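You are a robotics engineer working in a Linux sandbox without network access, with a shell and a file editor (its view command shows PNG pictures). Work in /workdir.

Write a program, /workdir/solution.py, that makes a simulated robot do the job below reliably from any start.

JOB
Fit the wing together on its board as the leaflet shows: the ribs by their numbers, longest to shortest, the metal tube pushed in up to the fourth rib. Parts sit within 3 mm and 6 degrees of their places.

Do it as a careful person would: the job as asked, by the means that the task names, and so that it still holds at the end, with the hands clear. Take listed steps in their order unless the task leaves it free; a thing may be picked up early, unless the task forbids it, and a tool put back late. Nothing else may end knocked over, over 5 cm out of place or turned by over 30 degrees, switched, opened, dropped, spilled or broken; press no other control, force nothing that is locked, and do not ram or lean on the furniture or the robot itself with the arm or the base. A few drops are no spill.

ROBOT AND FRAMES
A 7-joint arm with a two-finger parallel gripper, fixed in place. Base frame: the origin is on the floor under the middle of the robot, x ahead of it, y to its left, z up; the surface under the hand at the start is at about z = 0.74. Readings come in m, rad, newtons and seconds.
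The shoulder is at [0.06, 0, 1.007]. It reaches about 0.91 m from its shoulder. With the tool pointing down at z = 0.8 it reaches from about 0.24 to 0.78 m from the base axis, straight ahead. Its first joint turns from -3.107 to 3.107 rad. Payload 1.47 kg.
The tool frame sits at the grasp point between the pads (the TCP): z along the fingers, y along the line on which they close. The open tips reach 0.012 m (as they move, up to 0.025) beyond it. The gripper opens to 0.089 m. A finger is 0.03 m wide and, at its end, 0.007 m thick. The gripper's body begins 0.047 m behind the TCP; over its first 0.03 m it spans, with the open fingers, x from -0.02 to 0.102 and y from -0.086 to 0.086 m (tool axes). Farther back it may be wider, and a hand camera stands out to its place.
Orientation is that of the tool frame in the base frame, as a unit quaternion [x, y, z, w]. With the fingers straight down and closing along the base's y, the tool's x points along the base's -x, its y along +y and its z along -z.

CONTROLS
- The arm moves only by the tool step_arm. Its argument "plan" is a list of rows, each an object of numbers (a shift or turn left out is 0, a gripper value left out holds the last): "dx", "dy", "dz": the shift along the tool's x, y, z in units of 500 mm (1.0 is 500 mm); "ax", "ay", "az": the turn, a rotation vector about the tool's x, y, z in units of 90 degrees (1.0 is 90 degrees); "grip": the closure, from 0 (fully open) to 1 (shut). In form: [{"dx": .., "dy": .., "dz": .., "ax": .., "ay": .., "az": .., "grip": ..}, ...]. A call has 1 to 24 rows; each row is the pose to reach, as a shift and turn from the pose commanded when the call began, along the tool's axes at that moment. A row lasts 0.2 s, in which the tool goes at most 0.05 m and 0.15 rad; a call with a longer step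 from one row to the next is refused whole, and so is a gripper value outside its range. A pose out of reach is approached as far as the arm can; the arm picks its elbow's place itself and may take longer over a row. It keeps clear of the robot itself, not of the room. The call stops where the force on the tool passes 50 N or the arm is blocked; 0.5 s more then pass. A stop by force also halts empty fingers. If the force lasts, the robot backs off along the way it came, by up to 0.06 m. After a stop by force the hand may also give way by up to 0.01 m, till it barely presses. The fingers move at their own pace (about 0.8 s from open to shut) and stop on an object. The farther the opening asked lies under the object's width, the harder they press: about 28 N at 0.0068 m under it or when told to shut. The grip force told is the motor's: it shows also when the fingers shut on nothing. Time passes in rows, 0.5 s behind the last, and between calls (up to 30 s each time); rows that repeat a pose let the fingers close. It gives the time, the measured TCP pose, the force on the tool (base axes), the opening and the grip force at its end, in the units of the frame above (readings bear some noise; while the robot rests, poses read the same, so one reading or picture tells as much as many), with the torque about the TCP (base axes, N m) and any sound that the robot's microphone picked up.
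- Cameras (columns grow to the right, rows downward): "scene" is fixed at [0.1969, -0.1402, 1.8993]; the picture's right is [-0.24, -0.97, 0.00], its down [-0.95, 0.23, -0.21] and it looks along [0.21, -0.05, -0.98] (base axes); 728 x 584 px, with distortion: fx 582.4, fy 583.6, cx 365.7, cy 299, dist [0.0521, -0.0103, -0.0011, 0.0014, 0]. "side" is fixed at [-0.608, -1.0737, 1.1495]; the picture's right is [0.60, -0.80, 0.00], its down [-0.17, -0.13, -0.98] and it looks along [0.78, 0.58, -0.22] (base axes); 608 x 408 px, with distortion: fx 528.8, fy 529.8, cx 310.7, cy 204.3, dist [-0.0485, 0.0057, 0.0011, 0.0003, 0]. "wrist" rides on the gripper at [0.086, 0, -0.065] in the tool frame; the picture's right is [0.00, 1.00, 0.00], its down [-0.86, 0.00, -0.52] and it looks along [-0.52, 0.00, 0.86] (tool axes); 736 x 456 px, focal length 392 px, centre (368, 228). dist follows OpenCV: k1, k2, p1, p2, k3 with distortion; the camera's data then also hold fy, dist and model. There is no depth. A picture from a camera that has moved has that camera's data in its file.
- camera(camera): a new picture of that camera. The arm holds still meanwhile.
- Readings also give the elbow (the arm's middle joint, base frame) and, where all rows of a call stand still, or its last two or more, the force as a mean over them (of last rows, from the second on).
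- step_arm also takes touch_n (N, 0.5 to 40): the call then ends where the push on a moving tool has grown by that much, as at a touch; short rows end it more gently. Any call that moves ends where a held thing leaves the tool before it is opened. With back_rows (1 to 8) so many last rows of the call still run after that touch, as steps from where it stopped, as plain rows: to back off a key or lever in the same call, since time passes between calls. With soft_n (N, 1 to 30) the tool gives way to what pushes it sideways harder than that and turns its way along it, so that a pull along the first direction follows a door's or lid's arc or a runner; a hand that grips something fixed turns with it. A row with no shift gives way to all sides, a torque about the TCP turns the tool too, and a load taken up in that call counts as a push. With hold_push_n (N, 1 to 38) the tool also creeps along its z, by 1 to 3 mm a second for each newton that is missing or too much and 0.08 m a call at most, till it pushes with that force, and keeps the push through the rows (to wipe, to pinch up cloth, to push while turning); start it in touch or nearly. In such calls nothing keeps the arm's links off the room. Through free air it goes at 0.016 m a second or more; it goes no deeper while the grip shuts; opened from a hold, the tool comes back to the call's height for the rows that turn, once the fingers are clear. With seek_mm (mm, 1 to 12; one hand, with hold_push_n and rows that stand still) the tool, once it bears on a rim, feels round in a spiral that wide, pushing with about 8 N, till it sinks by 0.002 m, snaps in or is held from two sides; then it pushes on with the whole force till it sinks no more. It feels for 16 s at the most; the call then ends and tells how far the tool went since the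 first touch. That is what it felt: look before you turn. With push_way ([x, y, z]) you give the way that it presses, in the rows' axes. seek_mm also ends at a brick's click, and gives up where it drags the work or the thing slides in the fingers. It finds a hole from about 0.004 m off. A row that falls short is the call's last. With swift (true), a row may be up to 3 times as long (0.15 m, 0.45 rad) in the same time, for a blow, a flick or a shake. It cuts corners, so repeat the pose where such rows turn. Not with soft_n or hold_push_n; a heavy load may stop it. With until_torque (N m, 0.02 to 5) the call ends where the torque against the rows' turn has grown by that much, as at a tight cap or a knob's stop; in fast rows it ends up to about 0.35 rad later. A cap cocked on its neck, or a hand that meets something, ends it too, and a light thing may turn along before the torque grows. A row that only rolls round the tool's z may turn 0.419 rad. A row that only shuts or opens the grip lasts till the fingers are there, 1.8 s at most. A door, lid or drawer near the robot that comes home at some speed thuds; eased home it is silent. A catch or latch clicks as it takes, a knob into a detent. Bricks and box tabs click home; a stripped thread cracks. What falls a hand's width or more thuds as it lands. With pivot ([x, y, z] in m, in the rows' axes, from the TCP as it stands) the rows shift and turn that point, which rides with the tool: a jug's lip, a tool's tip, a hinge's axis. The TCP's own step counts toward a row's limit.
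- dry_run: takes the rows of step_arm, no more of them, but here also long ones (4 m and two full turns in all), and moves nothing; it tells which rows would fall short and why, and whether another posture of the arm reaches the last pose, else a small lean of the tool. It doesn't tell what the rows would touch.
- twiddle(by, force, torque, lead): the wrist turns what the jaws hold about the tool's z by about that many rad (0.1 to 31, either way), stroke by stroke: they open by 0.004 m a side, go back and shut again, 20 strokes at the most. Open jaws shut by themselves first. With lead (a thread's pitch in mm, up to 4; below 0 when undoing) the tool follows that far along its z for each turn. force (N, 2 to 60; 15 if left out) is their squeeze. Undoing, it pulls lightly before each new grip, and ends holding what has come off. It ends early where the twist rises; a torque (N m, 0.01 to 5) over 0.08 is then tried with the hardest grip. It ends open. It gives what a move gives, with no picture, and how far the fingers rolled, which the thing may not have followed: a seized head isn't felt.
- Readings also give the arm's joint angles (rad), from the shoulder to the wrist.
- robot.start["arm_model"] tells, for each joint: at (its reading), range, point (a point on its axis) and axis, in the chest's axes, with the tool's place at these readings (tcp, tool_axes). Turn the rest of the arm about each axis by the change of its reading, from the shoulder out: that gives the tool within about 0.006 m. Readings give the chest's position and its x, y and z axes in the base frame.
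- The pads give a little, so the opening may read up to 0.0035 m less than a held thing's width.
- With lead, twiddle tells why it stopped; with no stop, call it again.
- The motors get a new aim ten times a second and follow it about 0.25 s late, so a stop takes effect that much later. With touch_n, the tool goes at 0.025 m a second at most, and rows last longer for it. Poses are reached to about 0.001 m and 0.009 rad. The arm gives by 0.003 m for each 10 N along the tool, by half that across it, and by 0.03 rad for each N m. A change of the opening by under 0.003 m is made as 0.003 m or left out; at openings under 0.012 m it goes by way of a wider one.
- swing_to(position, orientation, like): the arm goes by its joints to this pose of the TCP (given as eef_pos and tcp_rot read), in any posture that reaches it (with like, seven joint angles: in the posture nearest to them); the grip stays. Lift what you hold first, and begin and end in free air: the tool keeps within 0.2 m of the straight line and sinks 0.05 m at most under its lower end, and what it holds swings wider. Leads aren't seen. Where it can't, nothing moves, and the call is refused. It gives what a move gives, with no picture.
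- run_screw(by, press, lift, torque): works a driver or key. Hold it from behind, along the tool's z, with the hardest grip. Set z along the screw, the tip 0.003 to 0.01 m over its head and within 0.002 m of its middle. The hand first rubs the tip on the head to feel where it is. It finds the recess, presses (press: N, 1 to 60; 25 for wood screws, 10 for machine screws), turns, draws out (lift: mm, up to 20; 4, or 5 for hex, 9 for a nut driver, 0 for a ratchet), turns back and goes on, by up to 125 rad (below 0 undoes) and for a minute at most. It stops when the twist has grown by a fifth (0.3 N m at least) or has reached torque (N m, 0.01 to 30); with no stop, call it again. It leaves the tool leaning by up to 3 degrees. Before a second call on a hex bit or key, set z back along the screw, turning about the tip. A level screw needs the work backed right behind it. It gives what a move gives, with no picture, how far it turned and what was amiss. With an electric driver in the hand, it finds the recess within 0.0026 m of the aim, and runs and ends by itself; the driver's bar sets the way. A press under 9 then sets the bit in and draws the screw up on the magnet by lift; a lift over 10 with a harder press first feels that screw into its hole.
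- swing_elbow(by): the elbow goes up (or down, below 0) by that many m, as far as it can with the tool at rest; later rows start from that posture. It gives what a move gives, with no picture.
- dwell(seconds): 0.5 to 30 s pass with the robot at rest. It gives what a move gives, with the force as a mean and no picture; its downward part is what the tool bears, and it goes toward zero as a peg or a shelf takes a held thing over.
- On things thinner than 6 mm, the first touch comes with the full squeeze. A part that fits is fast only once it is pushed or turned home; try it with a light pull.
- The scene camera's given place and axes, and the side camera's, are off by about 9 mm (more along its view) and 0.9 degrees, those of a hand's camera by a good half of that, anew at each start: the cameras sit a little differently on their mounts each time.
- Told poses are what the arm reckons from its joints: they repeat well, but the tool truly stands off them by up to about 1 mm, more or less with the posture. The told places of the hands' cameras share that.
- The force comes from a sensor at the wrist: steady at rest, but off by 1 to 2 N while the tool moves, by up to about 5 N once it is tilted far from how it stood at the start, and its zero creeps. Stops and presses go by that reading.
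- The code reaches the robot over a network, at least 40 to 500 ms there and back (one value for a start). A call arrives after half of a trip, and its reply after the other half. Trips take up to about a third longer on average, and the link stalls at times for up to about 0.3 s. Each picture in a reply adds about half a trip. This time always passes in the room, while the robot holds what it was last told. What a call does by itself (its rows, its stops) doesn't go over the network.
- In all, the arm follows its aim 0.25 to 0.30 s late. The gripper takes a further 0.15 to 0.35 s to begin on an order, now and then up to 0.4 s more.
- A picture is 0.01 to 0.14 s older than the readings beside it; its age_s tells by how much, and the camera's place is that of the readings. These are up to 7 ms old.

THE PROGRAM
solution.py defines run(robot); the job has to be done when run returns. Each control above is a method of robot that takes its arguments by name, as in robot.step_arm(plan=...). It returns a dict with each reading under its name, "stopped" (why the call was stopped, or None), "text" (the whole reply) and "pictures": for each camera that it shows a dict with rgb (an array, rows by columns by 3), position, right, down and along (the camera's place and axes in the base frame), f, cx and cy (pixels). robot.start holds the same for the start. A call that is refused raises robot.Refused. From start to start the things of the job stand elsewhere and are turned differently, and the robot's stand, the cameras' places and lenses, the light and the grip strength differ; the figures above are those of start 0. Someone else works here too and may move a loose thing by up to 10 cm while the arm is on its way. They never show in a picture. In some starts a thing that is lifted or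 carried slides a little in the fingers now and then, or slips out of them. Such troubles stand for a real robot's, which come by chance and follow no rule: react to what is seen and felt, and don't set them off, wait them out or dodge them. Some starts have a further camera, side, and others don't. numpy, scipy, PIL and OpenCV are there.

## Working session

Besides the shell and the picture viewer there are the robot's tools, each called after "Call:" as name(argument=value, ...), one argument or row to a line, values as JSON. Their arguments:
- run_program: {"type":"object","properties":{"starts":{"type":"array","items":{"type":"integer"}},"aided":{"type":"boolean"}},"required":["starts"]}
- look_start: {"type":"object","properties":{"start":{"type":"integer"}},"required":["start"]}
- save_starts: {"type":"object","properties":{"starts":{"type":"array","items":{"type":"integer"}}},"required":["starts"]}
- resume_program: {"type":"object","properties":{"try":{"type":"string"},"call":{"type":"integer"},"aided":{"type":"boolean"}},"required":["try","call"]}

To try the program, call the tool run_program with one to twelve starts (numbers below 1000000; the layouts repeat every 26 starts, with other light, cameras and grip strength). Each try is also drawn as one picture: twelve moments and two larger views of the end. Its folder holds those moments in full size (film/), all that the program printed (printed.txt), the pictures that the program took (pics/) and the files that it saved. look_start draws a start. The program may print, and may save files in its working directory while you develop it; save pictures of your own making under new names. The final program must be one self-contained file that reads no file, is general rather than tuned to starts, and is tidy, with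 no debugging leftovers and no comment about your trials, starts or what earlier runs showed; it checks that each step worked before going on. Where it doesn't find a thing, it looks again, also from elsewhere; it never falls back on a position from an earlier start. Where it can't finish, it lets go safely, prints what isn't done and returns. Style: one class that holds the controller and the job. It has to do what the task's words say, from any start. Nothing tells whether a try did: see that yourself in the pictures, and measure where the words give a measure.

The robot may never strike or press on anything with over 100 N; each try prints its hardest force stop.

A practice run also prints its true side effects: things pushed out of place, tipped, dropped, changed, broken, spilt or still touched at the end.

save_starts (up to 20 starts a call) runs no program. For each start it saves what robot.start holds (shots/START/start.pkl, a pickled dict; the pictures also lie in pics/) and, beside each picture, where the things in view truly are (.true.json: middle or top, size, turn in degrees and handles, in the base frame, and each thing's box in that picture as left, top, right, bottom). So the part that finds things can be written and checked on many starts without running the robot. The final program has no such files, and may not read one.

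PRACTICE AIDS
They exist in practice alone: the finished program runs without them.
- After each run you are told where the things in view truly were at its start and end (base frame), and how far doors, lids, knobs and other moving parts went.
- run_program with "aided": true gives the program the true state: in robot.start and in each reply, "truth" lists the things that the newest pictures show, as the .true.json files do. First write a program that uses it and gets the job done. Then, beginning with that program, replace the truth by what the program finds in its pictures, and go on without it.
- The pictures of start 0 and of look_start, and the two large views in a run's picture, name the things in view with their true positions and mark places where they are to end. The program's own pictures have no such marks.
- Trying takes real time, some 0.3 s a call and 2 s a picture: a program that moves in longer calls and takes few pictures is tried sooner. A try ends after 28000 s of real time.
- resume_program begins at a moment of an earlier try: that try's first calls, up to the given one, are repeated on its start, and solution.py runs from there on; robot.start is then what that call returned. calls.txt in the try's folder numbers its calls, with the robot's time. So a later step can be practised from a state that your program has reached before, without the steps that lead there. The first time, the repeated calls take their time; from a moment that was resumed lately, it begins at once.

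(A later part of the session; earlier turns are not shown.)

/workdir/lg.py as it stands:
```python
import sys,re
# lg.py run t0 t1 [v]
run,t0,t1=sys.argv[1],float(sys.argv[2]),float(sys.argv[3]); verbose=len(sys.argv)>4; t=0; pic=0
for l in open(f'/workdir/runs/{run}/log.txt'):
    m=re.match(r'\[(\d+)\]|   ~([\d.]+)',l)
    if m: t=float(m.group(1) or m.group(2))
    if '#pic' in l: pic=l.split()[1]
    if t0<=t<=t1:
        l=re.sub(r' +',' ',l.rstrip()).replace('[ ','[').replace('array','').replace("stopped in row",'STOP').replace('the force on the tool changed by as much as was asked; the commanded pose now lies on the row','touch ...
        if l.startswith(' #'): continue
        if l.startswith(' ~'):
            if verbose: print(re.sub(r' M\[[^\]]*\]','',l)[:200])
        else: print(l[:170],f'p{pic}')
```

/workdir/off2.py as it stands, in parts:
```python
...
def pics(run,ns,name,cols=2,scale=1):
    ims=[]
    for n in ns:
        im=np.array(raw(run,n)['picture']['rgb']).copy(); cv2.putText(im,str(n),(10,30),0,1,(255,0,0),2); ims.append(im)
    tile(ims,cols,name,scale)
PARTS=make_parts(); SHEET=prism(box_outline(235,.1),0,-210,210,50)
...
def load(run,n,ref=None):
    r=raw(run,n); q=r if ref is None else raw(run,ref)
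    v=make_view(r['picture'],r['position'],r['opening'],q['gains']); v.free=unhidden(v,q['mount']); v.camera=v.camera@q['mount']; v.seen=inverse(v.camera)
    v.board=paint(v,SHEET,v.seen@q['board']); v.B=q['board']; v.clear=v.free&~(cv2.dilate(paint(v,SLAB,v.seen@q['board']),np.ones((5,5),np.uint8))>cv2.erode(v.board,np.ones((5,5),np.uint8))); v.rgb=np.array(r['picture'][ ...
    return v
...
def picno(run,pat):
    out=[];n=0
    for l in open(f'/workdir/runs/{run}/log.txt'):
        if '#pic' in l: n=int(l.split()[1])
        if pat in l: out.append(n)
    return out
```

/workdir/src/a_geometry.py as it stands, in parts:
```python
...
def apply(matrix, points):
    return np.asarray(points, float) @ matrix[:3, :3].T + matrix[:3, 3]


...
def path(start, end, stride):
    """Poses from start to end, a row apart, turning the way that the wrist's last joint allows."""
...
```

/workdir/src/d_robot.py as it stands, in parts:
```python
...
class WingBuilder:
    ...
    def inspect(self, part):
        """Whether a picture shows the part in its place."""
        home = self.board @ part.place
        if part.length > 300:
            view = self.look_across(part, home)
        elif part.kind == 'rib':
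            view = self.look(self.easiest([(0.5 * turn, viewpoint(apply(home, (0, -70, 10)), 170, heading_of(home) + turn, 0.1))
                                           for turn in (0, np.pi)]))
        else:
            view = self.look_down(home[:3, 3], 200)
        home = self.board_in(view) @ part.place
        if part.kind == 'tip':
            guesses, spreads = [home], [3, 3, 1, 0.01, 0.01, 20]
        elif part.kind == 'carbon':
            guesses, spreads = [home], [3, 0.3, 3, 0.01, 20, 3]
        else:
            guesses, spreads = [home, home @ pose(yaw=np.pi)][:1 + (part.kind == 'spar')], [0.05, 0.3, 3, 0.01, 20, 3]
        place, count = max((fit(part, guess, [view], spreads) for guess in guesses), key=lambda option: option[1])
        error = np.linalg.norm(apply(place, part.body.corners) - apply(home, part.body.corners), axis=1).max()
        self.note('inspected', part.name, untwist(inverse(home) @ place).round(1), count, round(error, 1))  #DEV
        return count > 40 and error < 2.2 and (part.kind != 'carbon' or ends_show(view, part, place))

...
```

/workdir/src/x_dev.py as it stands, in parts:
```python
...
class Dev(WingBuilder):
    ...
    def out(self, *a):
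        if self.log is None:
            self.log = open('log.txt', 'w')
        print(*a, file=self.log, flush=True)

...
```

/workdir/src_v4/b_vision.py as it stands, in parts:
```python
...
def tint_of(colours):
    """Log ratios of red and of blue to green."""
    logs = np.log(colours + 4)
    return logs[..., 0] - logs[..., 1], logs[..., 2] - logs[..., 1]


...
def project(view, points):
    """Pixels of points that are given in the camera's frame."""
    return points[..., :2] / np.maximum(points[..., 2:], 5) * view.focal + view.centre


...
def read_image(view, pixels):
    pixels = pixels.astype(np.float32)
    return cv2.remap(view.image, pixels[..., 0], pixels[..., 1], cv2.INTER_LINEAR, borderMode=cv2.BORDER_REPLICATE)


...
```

```bash
cd /workdir && for s in 42 57 62 31 34 35 36 37 38 39 30; do echo "== $s"; grep -E "inspected (carbon|leading|trailing|tip)" runs/025_start$s/log.txt | sed -n '3,11p' | sed 's/  */ /g; s/inspected //' | tr '\n' ';' | cut -c1-700; echo; done; python lg.py 025_start42 590 800 | grep -v board | cut -c1-150
```

```text
== 42
[592] leading edge [-0. -0.2 -0.2 -0. 1.1 -0.7] 214 0.4;[598] trailing edge [ 0. -0.1 -0.4 0. -0.5 0.5] 143 0.5;[649] carbon spar [ -3.5 -0. -1.9 -0. -32.3 -1.6] 51 8.0;[709] carbon spar [-3.7 0. 0.1 -0. -4.1 -0.7] 74 3.8;[809] carbon spar [ -3.2 -0. -2.2 0. -29.8 -1.4] 41 7.7;[911] carbon spar [ -3.5 -0. -2.4 0. -34.4 -1.7] 39 8.8;[1049] carbon spar [ -0.6 -0. 0.6 0. -47.8 -1.4] 49 8.3;[1222] carbon spar [ -4.7 -0. -3. 0. -28.7 -1.7] 40 9.1;

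== 57
[502] leading edge [ 0. -0.1 -0.4 -0. -2.1 1.4] 212 0.9;[506] trailing edge [ 0. -0.1 -0.5 0. 0.1 0.5] 180 0.5;[554] carbon spar [ 0.6 -0. -0.4 0. -3.9 0. ] 75 1.2;[610] tip block [ 0.7 0.3 0.1 0. -0. 5.2] 121 1.0;[741] leading edge [ 0. -0. -0.3 -0. -2.6 1.5] 168 0.8;[747] trailing edge [ 0. -0.1 -0.4 0. -0.2 1.3] 173 0.6;[752] carbon spar [ 4.6 -0.1 -0.1 -0. -2.9 0.7] 73 4.6;[799] carbon spar [ 4.6 -0. -1.1 0. -1.4 0.7] 68 4.8;[962] carbon spar [ 0.2 0. -0.5 -0. -1.7 0. ] 77 0.8;

== 62
[540] leading edge [ 0. -0.3 -0.1 -0. -3. 2. ] 220 0.9;[545] trailing edge [-0. -0.1 -0.4 0. 0.7 -0.5] 142 0.6;[591] carbon spar [ 0.3 -0. -0.4 -0. 1.7 0.1] 84 0.8;[645] tip block [ 0.6 -0.6 -0.1 -0. -0. -7.5] 167 1.2;[742] leading edge [ 0. -0.2 0.1 -0. -3.4 2.2] 202 0.8;[747] trailing edge [-0. -0.1 -0.3 0. 0.3 -0.2] 137 0.4;[751] carbon spar [ 0.5 -0. -0.5 0. 1.6 0.1] 81 0.9;[870] carbon spar [ 0.5 -0.1 0.2 0. -1.2 0.1] 86 0.6;[974] carbon spar [ 0.4 -0. -0.5 -0. 1.5 0.1] 86 0.9;

== 31
[612] leading edge [ 0. -0.1 -0.5 -0. -3.8 2.2] 220 1.2;[619] trailing edge [-0. 0. -0.5 -0. 3. -0.4] 141 1.0;[672] carbon spar [-0.4 -0.4 0.3 0. 1.3 -0.5] 100 0.8;[736] tip block [0.3 0. 0.2 0. 0. 9.2] 141 0.6;[845] leading edge [ 0. 0. -0.1 -0. -4.2 2.4] 204 0.9;[852] trailing edge [-0. -0. -0.5 0. 1.6 0.1] 136 0.7;[857] carbon spar [ 2.2 -0. 0. -0. 0.8 0.4] 86 2.2;[917] carbon spar [-0.4 0.1 -0.7 -0. 2.6 0.2] 101 1.2;[979] carbon spar [-1. 0.1 -0.3 -0. -2.4 -0.1] 92 1.2;

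== 34
[523] leading edge [-0. -0.2 -0.3 -0. 1.1 -1.7] 217 0.7;[528] trailing edge [ 0. -0. -0.3 0. -0.4 0.5] 125 0.4;[576] carbon spar [-0. -0. 1. -0. -2.2 -0.1] 84 1.3;[633] tip block [-0.5 0.1 0.1 -0. -0. 1.9] 159 0.6;[734] leading edge [-0. -0.1 -0.1 -0. 1.9 -1.9] 210 0.6;[739] trailing edge [ 0. -0. -0.4 0. -0.3 0.4] 124 0.4;[743] carbon spar [-0. -0. 0.4 -0. -2.7 -0. ] 85 0.8;[946] carbon spar [ 0.2 -0. -0.3 -0. 1. 0. ] 93 0.5;[1036] carbon spar [ 1.7 -0. -0.5 -0. 2.5 0.4] 89 1.9;

== 35
[722] leading edge [-0. -0.1 -0.2 -0. -0.8 -0.7] 228 0.4;[727] trailing edge [ 0. -0.1 -0.2 0. -0.3 0.3] 171 0.3;[775] carbon spar [ 0.5 -0.2 -0.3 -0. 1.7 0.1] 108 0.8;[830] tip block [ 0.1 -0.4 0.1 -0. -0. -0.3] 136 0.4;[930] leading edge [-0. -0.1 -0.2 -0. -0.5 -0.7] 217 0.3;[935] trailing edge [ 0. -0. -0.2 0. -0.1 0.1] 154 0.2;[940] carbon spar [ 0.9 -0. -0.2 -0. -0.9 0.3] 99 0.9;[995] carbon spar [ 0.5 -0.1 -0.2 -0. 0.5 0.1] 111 0.6;[1223] carbon spar [-0.7 0.1 -0.7 -0. -6.6 -0.1] 104 1.9;

== 36
[649] leading edge [ 0. -0.3 -0.2 -0. -1.7 1.3] 226 0.7;[655] trailing edge [-0. -0. -0.6 0. 0.1 0.2] 170 0.6;[710] carbon spar [ 0.6 0.1 -0.3 -0. 2.1 0.2] 81 0.9;[773] tip block [ 0.5 0.6 -0. 0. -0. -1.6] 149 0.9;[883] leading edge [ 0. -0.4 -0.2 -0. -1.2 1.4] 219 0.7;[889] trailing edge [ 0. -0.1 -0.6 0. -1.1 1.2] 184 0.9;[895] carbon spar [ 1.7 -0. -0.3 0. 1. 0.3] 86 1.8;[1124] carbon spar [ 1.9 -0.1 -0.2 -0. -4.8 0. ] 109 2.1;[1270] carbon spar [-0. 0.1 -0.5 -0. -1.3 0. ] 99 0.8;

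== 37
[564] leading edge [ 0. -0.3 -0.2 -0. -1.3 1.1] 227 0.6;[569] trailing edge [-0. -0.1 -0. 0. 1. -0.6] 159 0.3;[620] carbon spar [-0.2 -0. -0.2 0. 3.8 0.1] 79 0.8;[678] tip block [ 0.5 -0. 0.2 0. 0. -10.2] 156 0.9;[782] leading edge [ 0. -0.3 -0.1 -0. -1.3 1.3] 210 0.6;[788] trailing edge [ 0. -0.1 0. 0. -0.2 0.5] 172 0.2;[793] carbon spar [ 0.8 -0.1 -0.1 0. 3.6 0.2] 76 1.1;[1655] carbon spar [ 0.4 -0. -0.1 0. -3.2 -0. ] 75 0.8;[1712] carbon spar [-0.2 0. -0.3 -0. -2.3 -0.1] 75 0.7;

== 38
[612] leading edge [-0. -0.4 -0. -0. 1.1 -0.7] 227 0.6;[618] trailing edge [-0. -0.1 -0.5 0. -2.6 -0.7] 186 0.9;[673] carbon spar [-0.9 -0.2 -0.1 0. -5.5 -0.4] 104 1.4;[733] tip block [-0.3 -0.3 0.1 -0. -0. 2. ] 142 0.5;[846] leading edge [-0. -0.3 0.1 -0. 0.6 -0.1] 211 0.4;[852] trailing edge [-0. -0.2 -0.7 0. -3.3 0.1] 183 1.3;[858] carbon spar [ 0.1 -0.2 0.2 0. -3.1 -0.1] 102 0.7;[1297] carbon spar [-0.4 -0. -0.1 -0. -3.1 -0.2] 108 0.8;[1712] carbon spar [ 1.3 0.1 -0.7 -0. 2.8 0.4] 101 1.8;

== 39
[678] leading edge [ 0. -0. -0.1 -0. -0.3 0. ] 219 0.1;[683] trailing edge [-0. 0. -0.3 0. -1.4 -0.4] 135 0.5;[760] carbon spar [-0.8 0. -0.4 -0. -3.3 -0.2] 78 1.2;[811] tip block [ 0.5 -0.3 0.3 -0. -0. 9.3] 158 1.0;[1165] leading edge [-0. -0. -0.2 -0. -0.5 -0.2] 191 0.3;[1169] trailing edge [ 0. -0. -0.3 0. -2.2 0.3] 123 0.6;[1174] carbon spar [ 3.9 -0. 0. -0. -2.3 0.5] 78 3.9;[1251] carbon spar [-0.7 0. -0. -0. 0.5 -0.1] 80 0.7;[1335] carbon spar [ 2.3 -0. 0.5 -0. 1.2 0.4] 79 2.5;

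== 30
[497] leading edge [-0. -0.2 -0.2 -0. 2.1 -1.2] 227 0.7;[501] trailing edge [ 0. -0. -0.5 -0. -2.1 0. ] 147 0.8;[549] carbon spar [ 0.1 -0.1 -0.4 -0. 2.9 0.1] 93 0.9;[616] tip block [ -3.2 -1.4 -0.1 0. -0. -17.9] 6 4.0;

[592] inspected leading edge [-0. -0.2 -0.2 -0. 1.1 -0.7] 214 0.4 p62
[598] inspected trailing edge [0. -0.1 -0.4 0. -0.5 0.5] 143 0.5 p63
[598] ===== carbon spar p63
[605] guesses [(1.63, ([649., 50.]))] p64
[612] measured carbon spar 0 [649.6 50.5 752.5] ypr[46.2 -0. 0. ] 0.72 True p65
[612] grip 0.0 [0. 0. 26.7] ypr[0. 0. 180.] [649.6 50.5 779.1] ypr[46.2 0. 180. ] 6.0 p65
[620] hover [0. 0. -0. 0. -0. 1.5] 176 p66
[633] in hand [-0. 0.22 -0. -0. 0. 0.63] 38 p68
[639] lowered [-0. -0.4 -0.4 -0.9 -0.4 -1.9] p68
[649] inspected carbon spar [-3.5 -0. -1.9 -0. -32.3 -1.6] 51 8.0 p69
[649] TROUBLE carbon spar it does not sit in its place p69
[652] ===== carbon spar p69
[658] guesses [(1.48, ([470., 283.]))] p70
[673] identified carbon spar 0 [472.9 283. 771.1] ypr[-45. -1.3 -0. ] 0.4 p72
[673] grip 7.29 [0. 0. 26.7] ypr[0. 0. 180.] [472.4 283.4 797.8] ypr[-45. -1.3 180. ] 6.0 p72
[682] hover [-0. 0.1 -0. 0. 0. 1. ] 162 p73
[693] in hand [-0. 0.23 -0. -0. 0. 0.85] 35 p75
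[698] lowered [0.6 -0.5 -2.2 2.9 6.1 2.7] p75
[709] inspected carbon spar [-3.7 0. 0.1 -0. -4.1 -0.7] 74 3.8 p76
[709] TROUBLE carbon spar it does not sit in its place p76
[712] ===== carbon spar p76
[718] guesses [(1.48, ([439., 314.]))] p77
[732] identified carbon spar 0 [442.8 314.5 771. ] ypr[134.7 0.8 0. ] 0.4 p79
[739] guesses [] p80
[746] guesses [] p81
[754] guesses [(1.67, ([423., 334.]))] p82
[770] identified carbon spar 0 [417.1 340.5 773.7] ypr[134.7 -1.3 0. ] 0.57 p84
[770] grip 6.04 [0. 0. 26.7] ypr[0. 0. 180.] [417.5 340.1 800.4] ypr[134.7 -1.3 180. ] 6.0 p84
[779] hover [0. 0.1 -0. 0. -0. 0.5] 139 p85
[794] in hand [-0. 0.21 -0. -0. 0. 0.63] 39 p87
[799] lowered [0.4 -0.2 -4.7 -1.4 -6.7 -3.2] p87
```

```bash
cd /workdir && python -c "
from off2 import *
pics('025_start42',[65,68,69,70,71,72],'a',2,1.1)"
```

```text
(no output)
```

View /workdir/v/a.png

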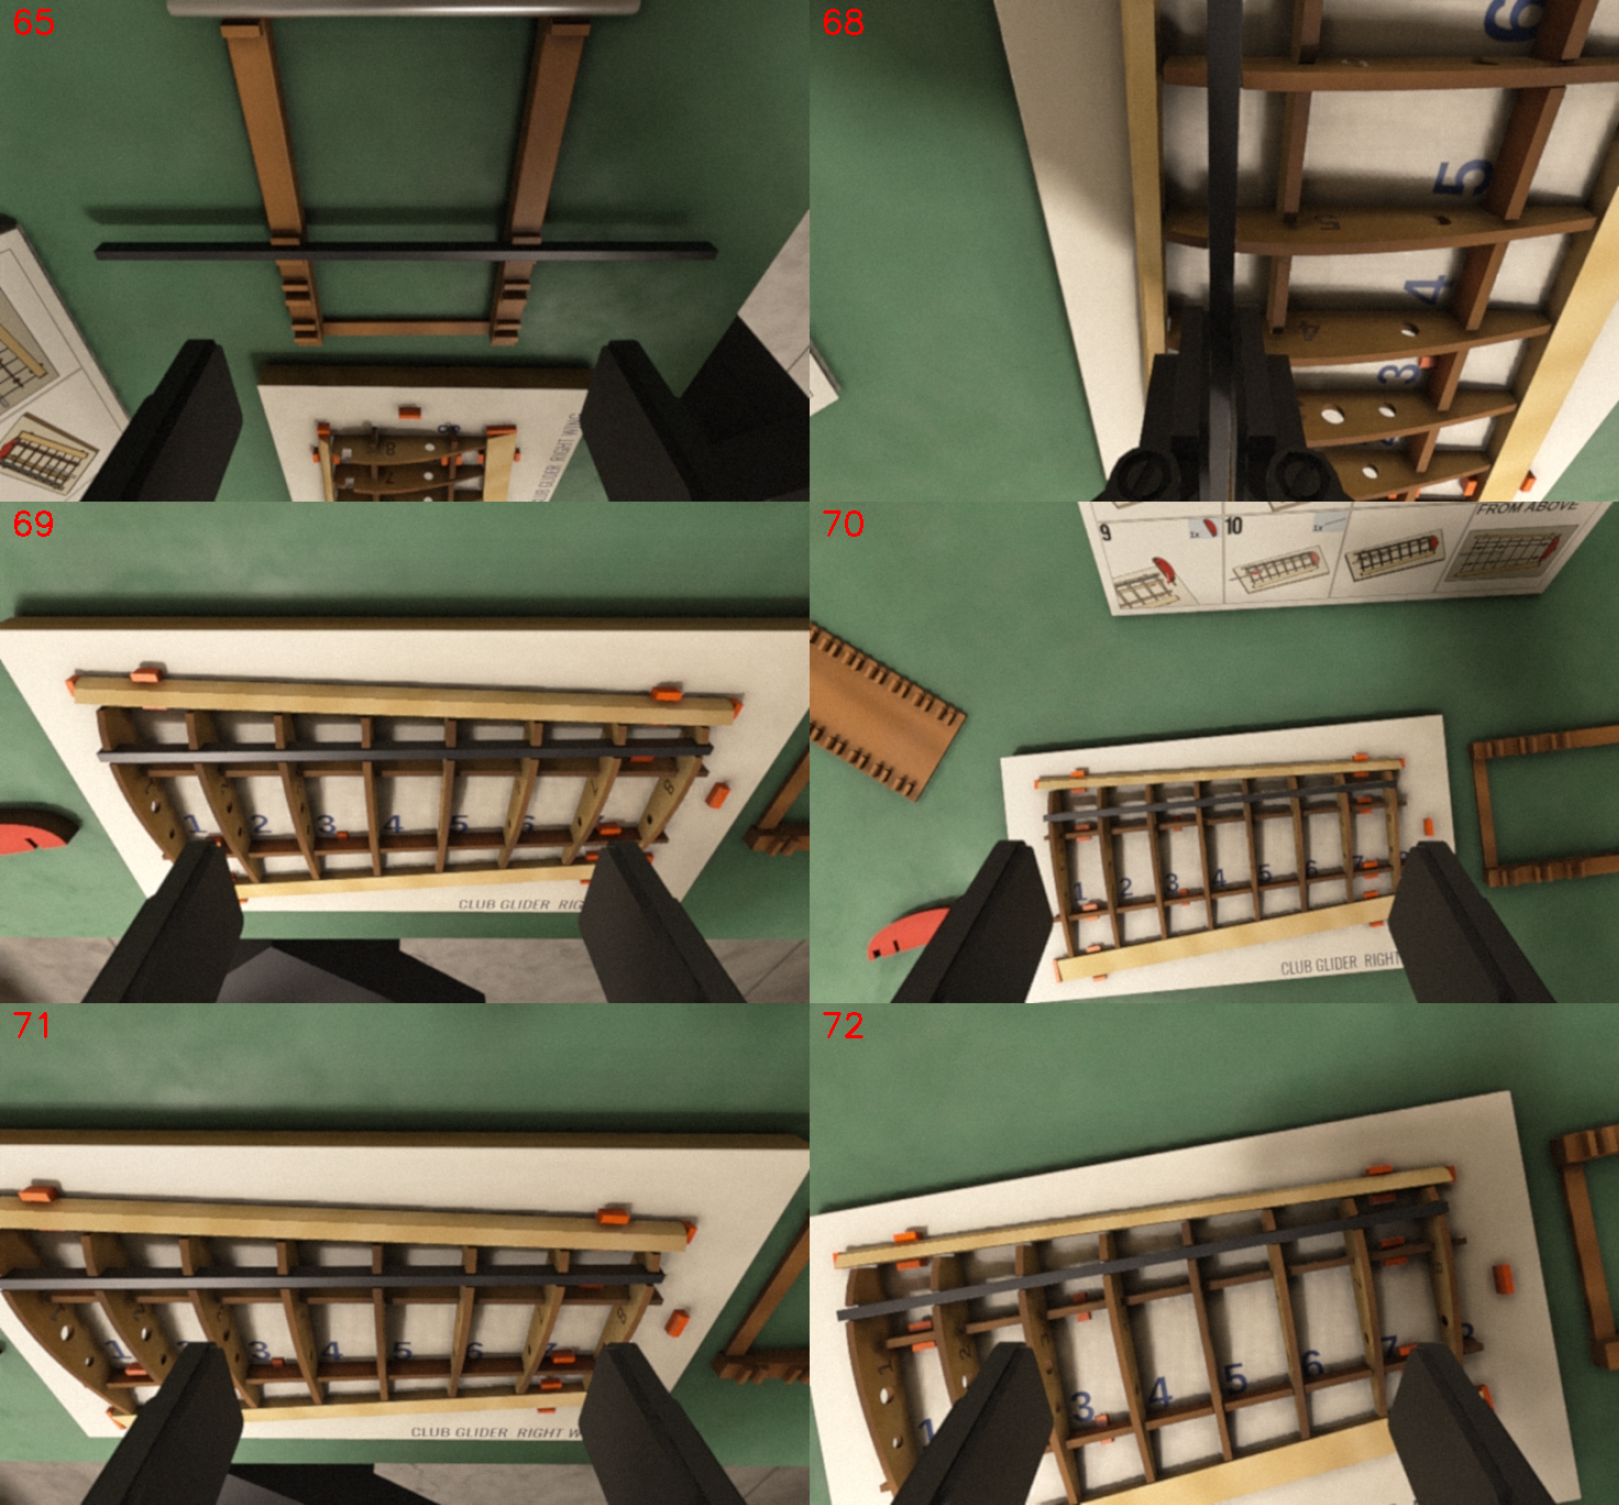

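```bash
cd /workdir && cat > t28.py <<'E'
from off2 import *
import matplotlib
matplotlib.use('Agg'); import matplotlib.pyplot as plt
runs=[os.path.basename(r) for r in sorted(glob.glob('runs/0[12][0257]_start*'))]
C=PARTS[12]; out=[]
for run in runs:
    n=picno(run,'inspected carbon')
    if not n: continue
    v=load(run,n[0]); home=v.B@C.place
    x=np.arange(-155,155,1.)
    def col(y,z):
        p=project(v,apply(v.seen@home,np.c_[x,y+0*x,z+0*x])); c=cv2.blur(read_image(v,p[None]),(3,1))[0]; r,b=tint_of(c); return r,b,c[:,1]/v.white
    r,b,l=col(0,9); r2,b2,l2=col(-7,9); r3,b3,l3=col(8,0)
    w=r-b; w2=np.r_[r2-b2,r3-b3]; l2=np.r_[l2,l3]; dark=l2<0.55
    out.append((run,n[0]))
    print(run,n[0],'top w',np.percentile(w,[3,50,97]).round(2),'l',np.percentile(l,[3,50,97]).round(2),'r',np.median(r).round(2),'| dark ground',dark.mean().round(2),'w',np.percentile(w2[dark],[3,20,50]).round(2))
pickle.dump(out,open('carbon_pics.pkl','wb'))
E
python t28.py 2>&1 | tail -45
```

```text
Traceback (most recent call last):
  File "/workdir/t28.py", line 2, in <module>
    import matplotlib
ModuleNotFoundError: No module named 'matplotlib'
```

```bash
cd /workdir && sed -i '/matplotlib/d' t28.py && python t28.py 2>&1 | tail -45 | sed 's/  */ /g'
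```

```text
Traceback (most recent call last):
 File "/workdir/t28.py", line 5, in <module>
 n=picno(run,'inspected carbon')
 File "/workdir/off2.py", line 38, in picno
 for l in open(f'/workdir/runs/{run}/log.txt'):
 ~~~~^^^^^^^^^^^^^^^^^^^^^^^^^^^^^^^^
FileNotFoundError: [Errno 2] No such file or directory: '/workdir/runs/010_start0/log.txt'
```

```bash
cd /workdir && sed -i "s#runs/0\[12\]\[0257\]_start\*'))#runs/0*_start*')) if r[5:8] in ('012','017','020','025')#" t28.py && python t28.py 2>&1 | tail -45 | sed 's/  */ /g'
```

```text
012_start1 63 top w [-0.03 -0.01 0.02] l [0.33 0.53 0.68] r 0.02 | dark ground 0.82 w [0.1 0.2 0.75]
012_start13 59 top w [-0.02 -0.01 0.05] l [0.19 0.31 0.89] r 0.05 | dark ground 0.81 w [0.1 0.45 0.83]
012_start4 59 top w [-0.03 -0.01 0.01] l [0.33 0.54 0.66] r 0.02 | dark ground 0.81 w [0.1 0.22 0.76]
012_start6 62 top w [-0.05 -0.02 0. ] l [0.31 0.51 0.61] r 0.02 | dark ground 0.85 w [0.07 0.14 0.73]
012_start9 65 top w [-0.02 -0.01 0. ] l [0.33 0.53 0.65] r 0.02 | dark ground 0.8 w [0.1 0.29 0.8 ]
017_start14 60 top w [-0.03 -0.01 -0. ] l [0.31 0.51 0.61] r 0.02 | dark ground 0.85 w [0.09 0.14 0.72]
017_start15 60 top w [-0.02 -0.01 0.01] l [0.34 0.5 0.63] r 0.02 | dark ground 0.85 w [0.09 0.15 0.74]
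017_start17 60 top w [-0.03 -0.01 -0. ] l [0.31 0.5 0.61] r 0.02 | dark ground 0.82 w [0.09 0.19 0.74]
017_start18 60 top w [-0.03 0. 0.03] l [0.31 0.51 0.63] r 0.03 | dark ground 0.8 w [0.11 0.29 0.77]
017_start19 60 top w [-0.03 -0.01 0. ] l [0.32 0.51 0.59] r 0.02 | dark ground 0.82 w [0.09 0.18 0.78]
017_start20 60 top w [-0.02 -0. 0.01] l [0.31 0.49 0.61] r 0.02 | dark ground 0.83 w [0.1 0.17 0.77]
017_start21 60 top w [-0.02 -0. 0.01] l [0.35 0.54 0.64] r 0.02 | dark ground 0.81 w [0.1 0.19 0.76]
017_start23 64 top w [-0.03 -0.01 0.04] l [0.35 0.57 0.7 ] r 0.02 | dark ground 0.75 w [0.1 0.49 0.76]
017_start24 60 top w [-0.03 0.01 0.06] l [0.22 0.28 0.51] r 0.03 | dark ground 0.84 w [0.12 0.38 0.72]
017_start51 66 top w [-0.02 -0. 0.02] l [0.32 0.51 0.63] r 0.02 | dark ground 0.82 w [0.09 0.18 0.81]
020_start26 60 top w [-0.03 -0.01 0.01] l [0.31 0.52 0.62] r 0.03 | dark ground 0.84 w [0.09 0.17 0.72]
020_start27 61 top w [-0.03 0.01 0.05] l [0.2 0.3 0.85] r 0.03 | dark ground 0.75 w [0.16 0.61 0.78]
020_start28 60 top w [-0.02 -0.01 0.01] l [0.32 0.52 0.63] r 0.02 | dark ground 0.82 w [0.09 0.19 0.77]
020_start29 60 top w [-0.03 -0.01 0.01] l [0.34 0.54 0.65] r 0.02 | dark ground 0.79 w [0.09 0.37 0.78]
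020_start44 60 top w [-0.04 -0. 0.01] l [0.3 0.49 0.58] r 0.02 | dark ground 0.83 w [0.09 0.18 0.78]
020_start57 60 top w [-0.04 -0.01 0.03] l [0.2 0.3 0.85] r 0.03 | dark ground 0.78 w [0.1 0.6 0.87]
020_start58 60 top w [-0.02 -0.01 -0. ] l [0.3 0.49 0.57] r 0.02 | dark ground 0.86 w [0.08 0.13 0.74]
020_start59 68 top w [-0.04 -0.02 0.01] l [0.34 0.54 0.66] r 0.01 | dark ground 0.8 w [0.08 0.3 0.74]
020_start74 60 top w [-0.03 -0.02 -0.01] l [0.34 0.54 0.64] r 0.01 | dark ground 0.85 w [0.09 0.15 0.73]
020_start75 60 top w [-0.03 -0.01 0.01] l [0.32 0.52 0.62] r 0.01 | dark ground 0.81 w [0.1 0.22 0.77]
020_start76 60 top w [-0.03 -0.01 0.01] l [0.31 0.5 0.59] r 0.02 | dark ground 0.82 w [0.09 0.21 0.75]
025_start30 67 top w [-0.04 0. 0.02] l [0.32 0.53 0.65] r 0.01 | dark ground 0.81 w [0.09 0.22 0.75]
025_start31 71 top w [-0.02 -0.01 0.01] l [0.31 0.52 0.6 ] r 0.01 | dark ground 0.83 w [0.1 0.17 0.76]
025_start34 67 top w [-0.04 0.03 0.09] l [0.22 0.33 0.75] r 0.03 | dark ground 0.8 w [0.13 0.46 0.79]
025_start35 81 top w [-0.02 -0.01 0.01] l [0.32 0.52 0.62] r 0.02 | dark ground 0.84 w [0.1 0.17 0.75]
025_start36 67 top w [-0.07 -0.02 0.02] l [0.37 0.53 0.62] r 0.02 | dark ground 0.77 w [0.08 0.53 0.77]
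025_start37 67 top w [-0.03 -0.01 0.01] l [0.33 0.52 0.63] r 0.03 | dark ground 0.81 w [0.09 0.25 0.77]
025_start38 67 top w [-0.04 -0.02 -0. ] l [0.35 0.5 0.64] r 0.01 | dark ground 0.86 w [0.08 0.14 0.72]
025_start39 93 top w [-0.02 -0.01 0.02] l [0.18 0.32 0.86] r 0.01 | dark ground 0.75 w [0.17 0.6 0.77]
025_start42 69 top w [-0.04 -0.01 0.04] l [0.19 0.29 0.86] r 0.03 | dark ground 0.83 w [0.12 0.4 0.75]
025_start57 67 top w [-0.04 -0.02 0.02] l [0.2 0.31 0.84] r 0.03 | dark ground 0.8 w [0.08 0.51 0.8 ]
025_start62 67 top w [-0.02 -0.01 0.05] l [0.21 0.38 0.75] r 0.02 | dark ground 0.76 w [0.13 0.62 0.81]
```

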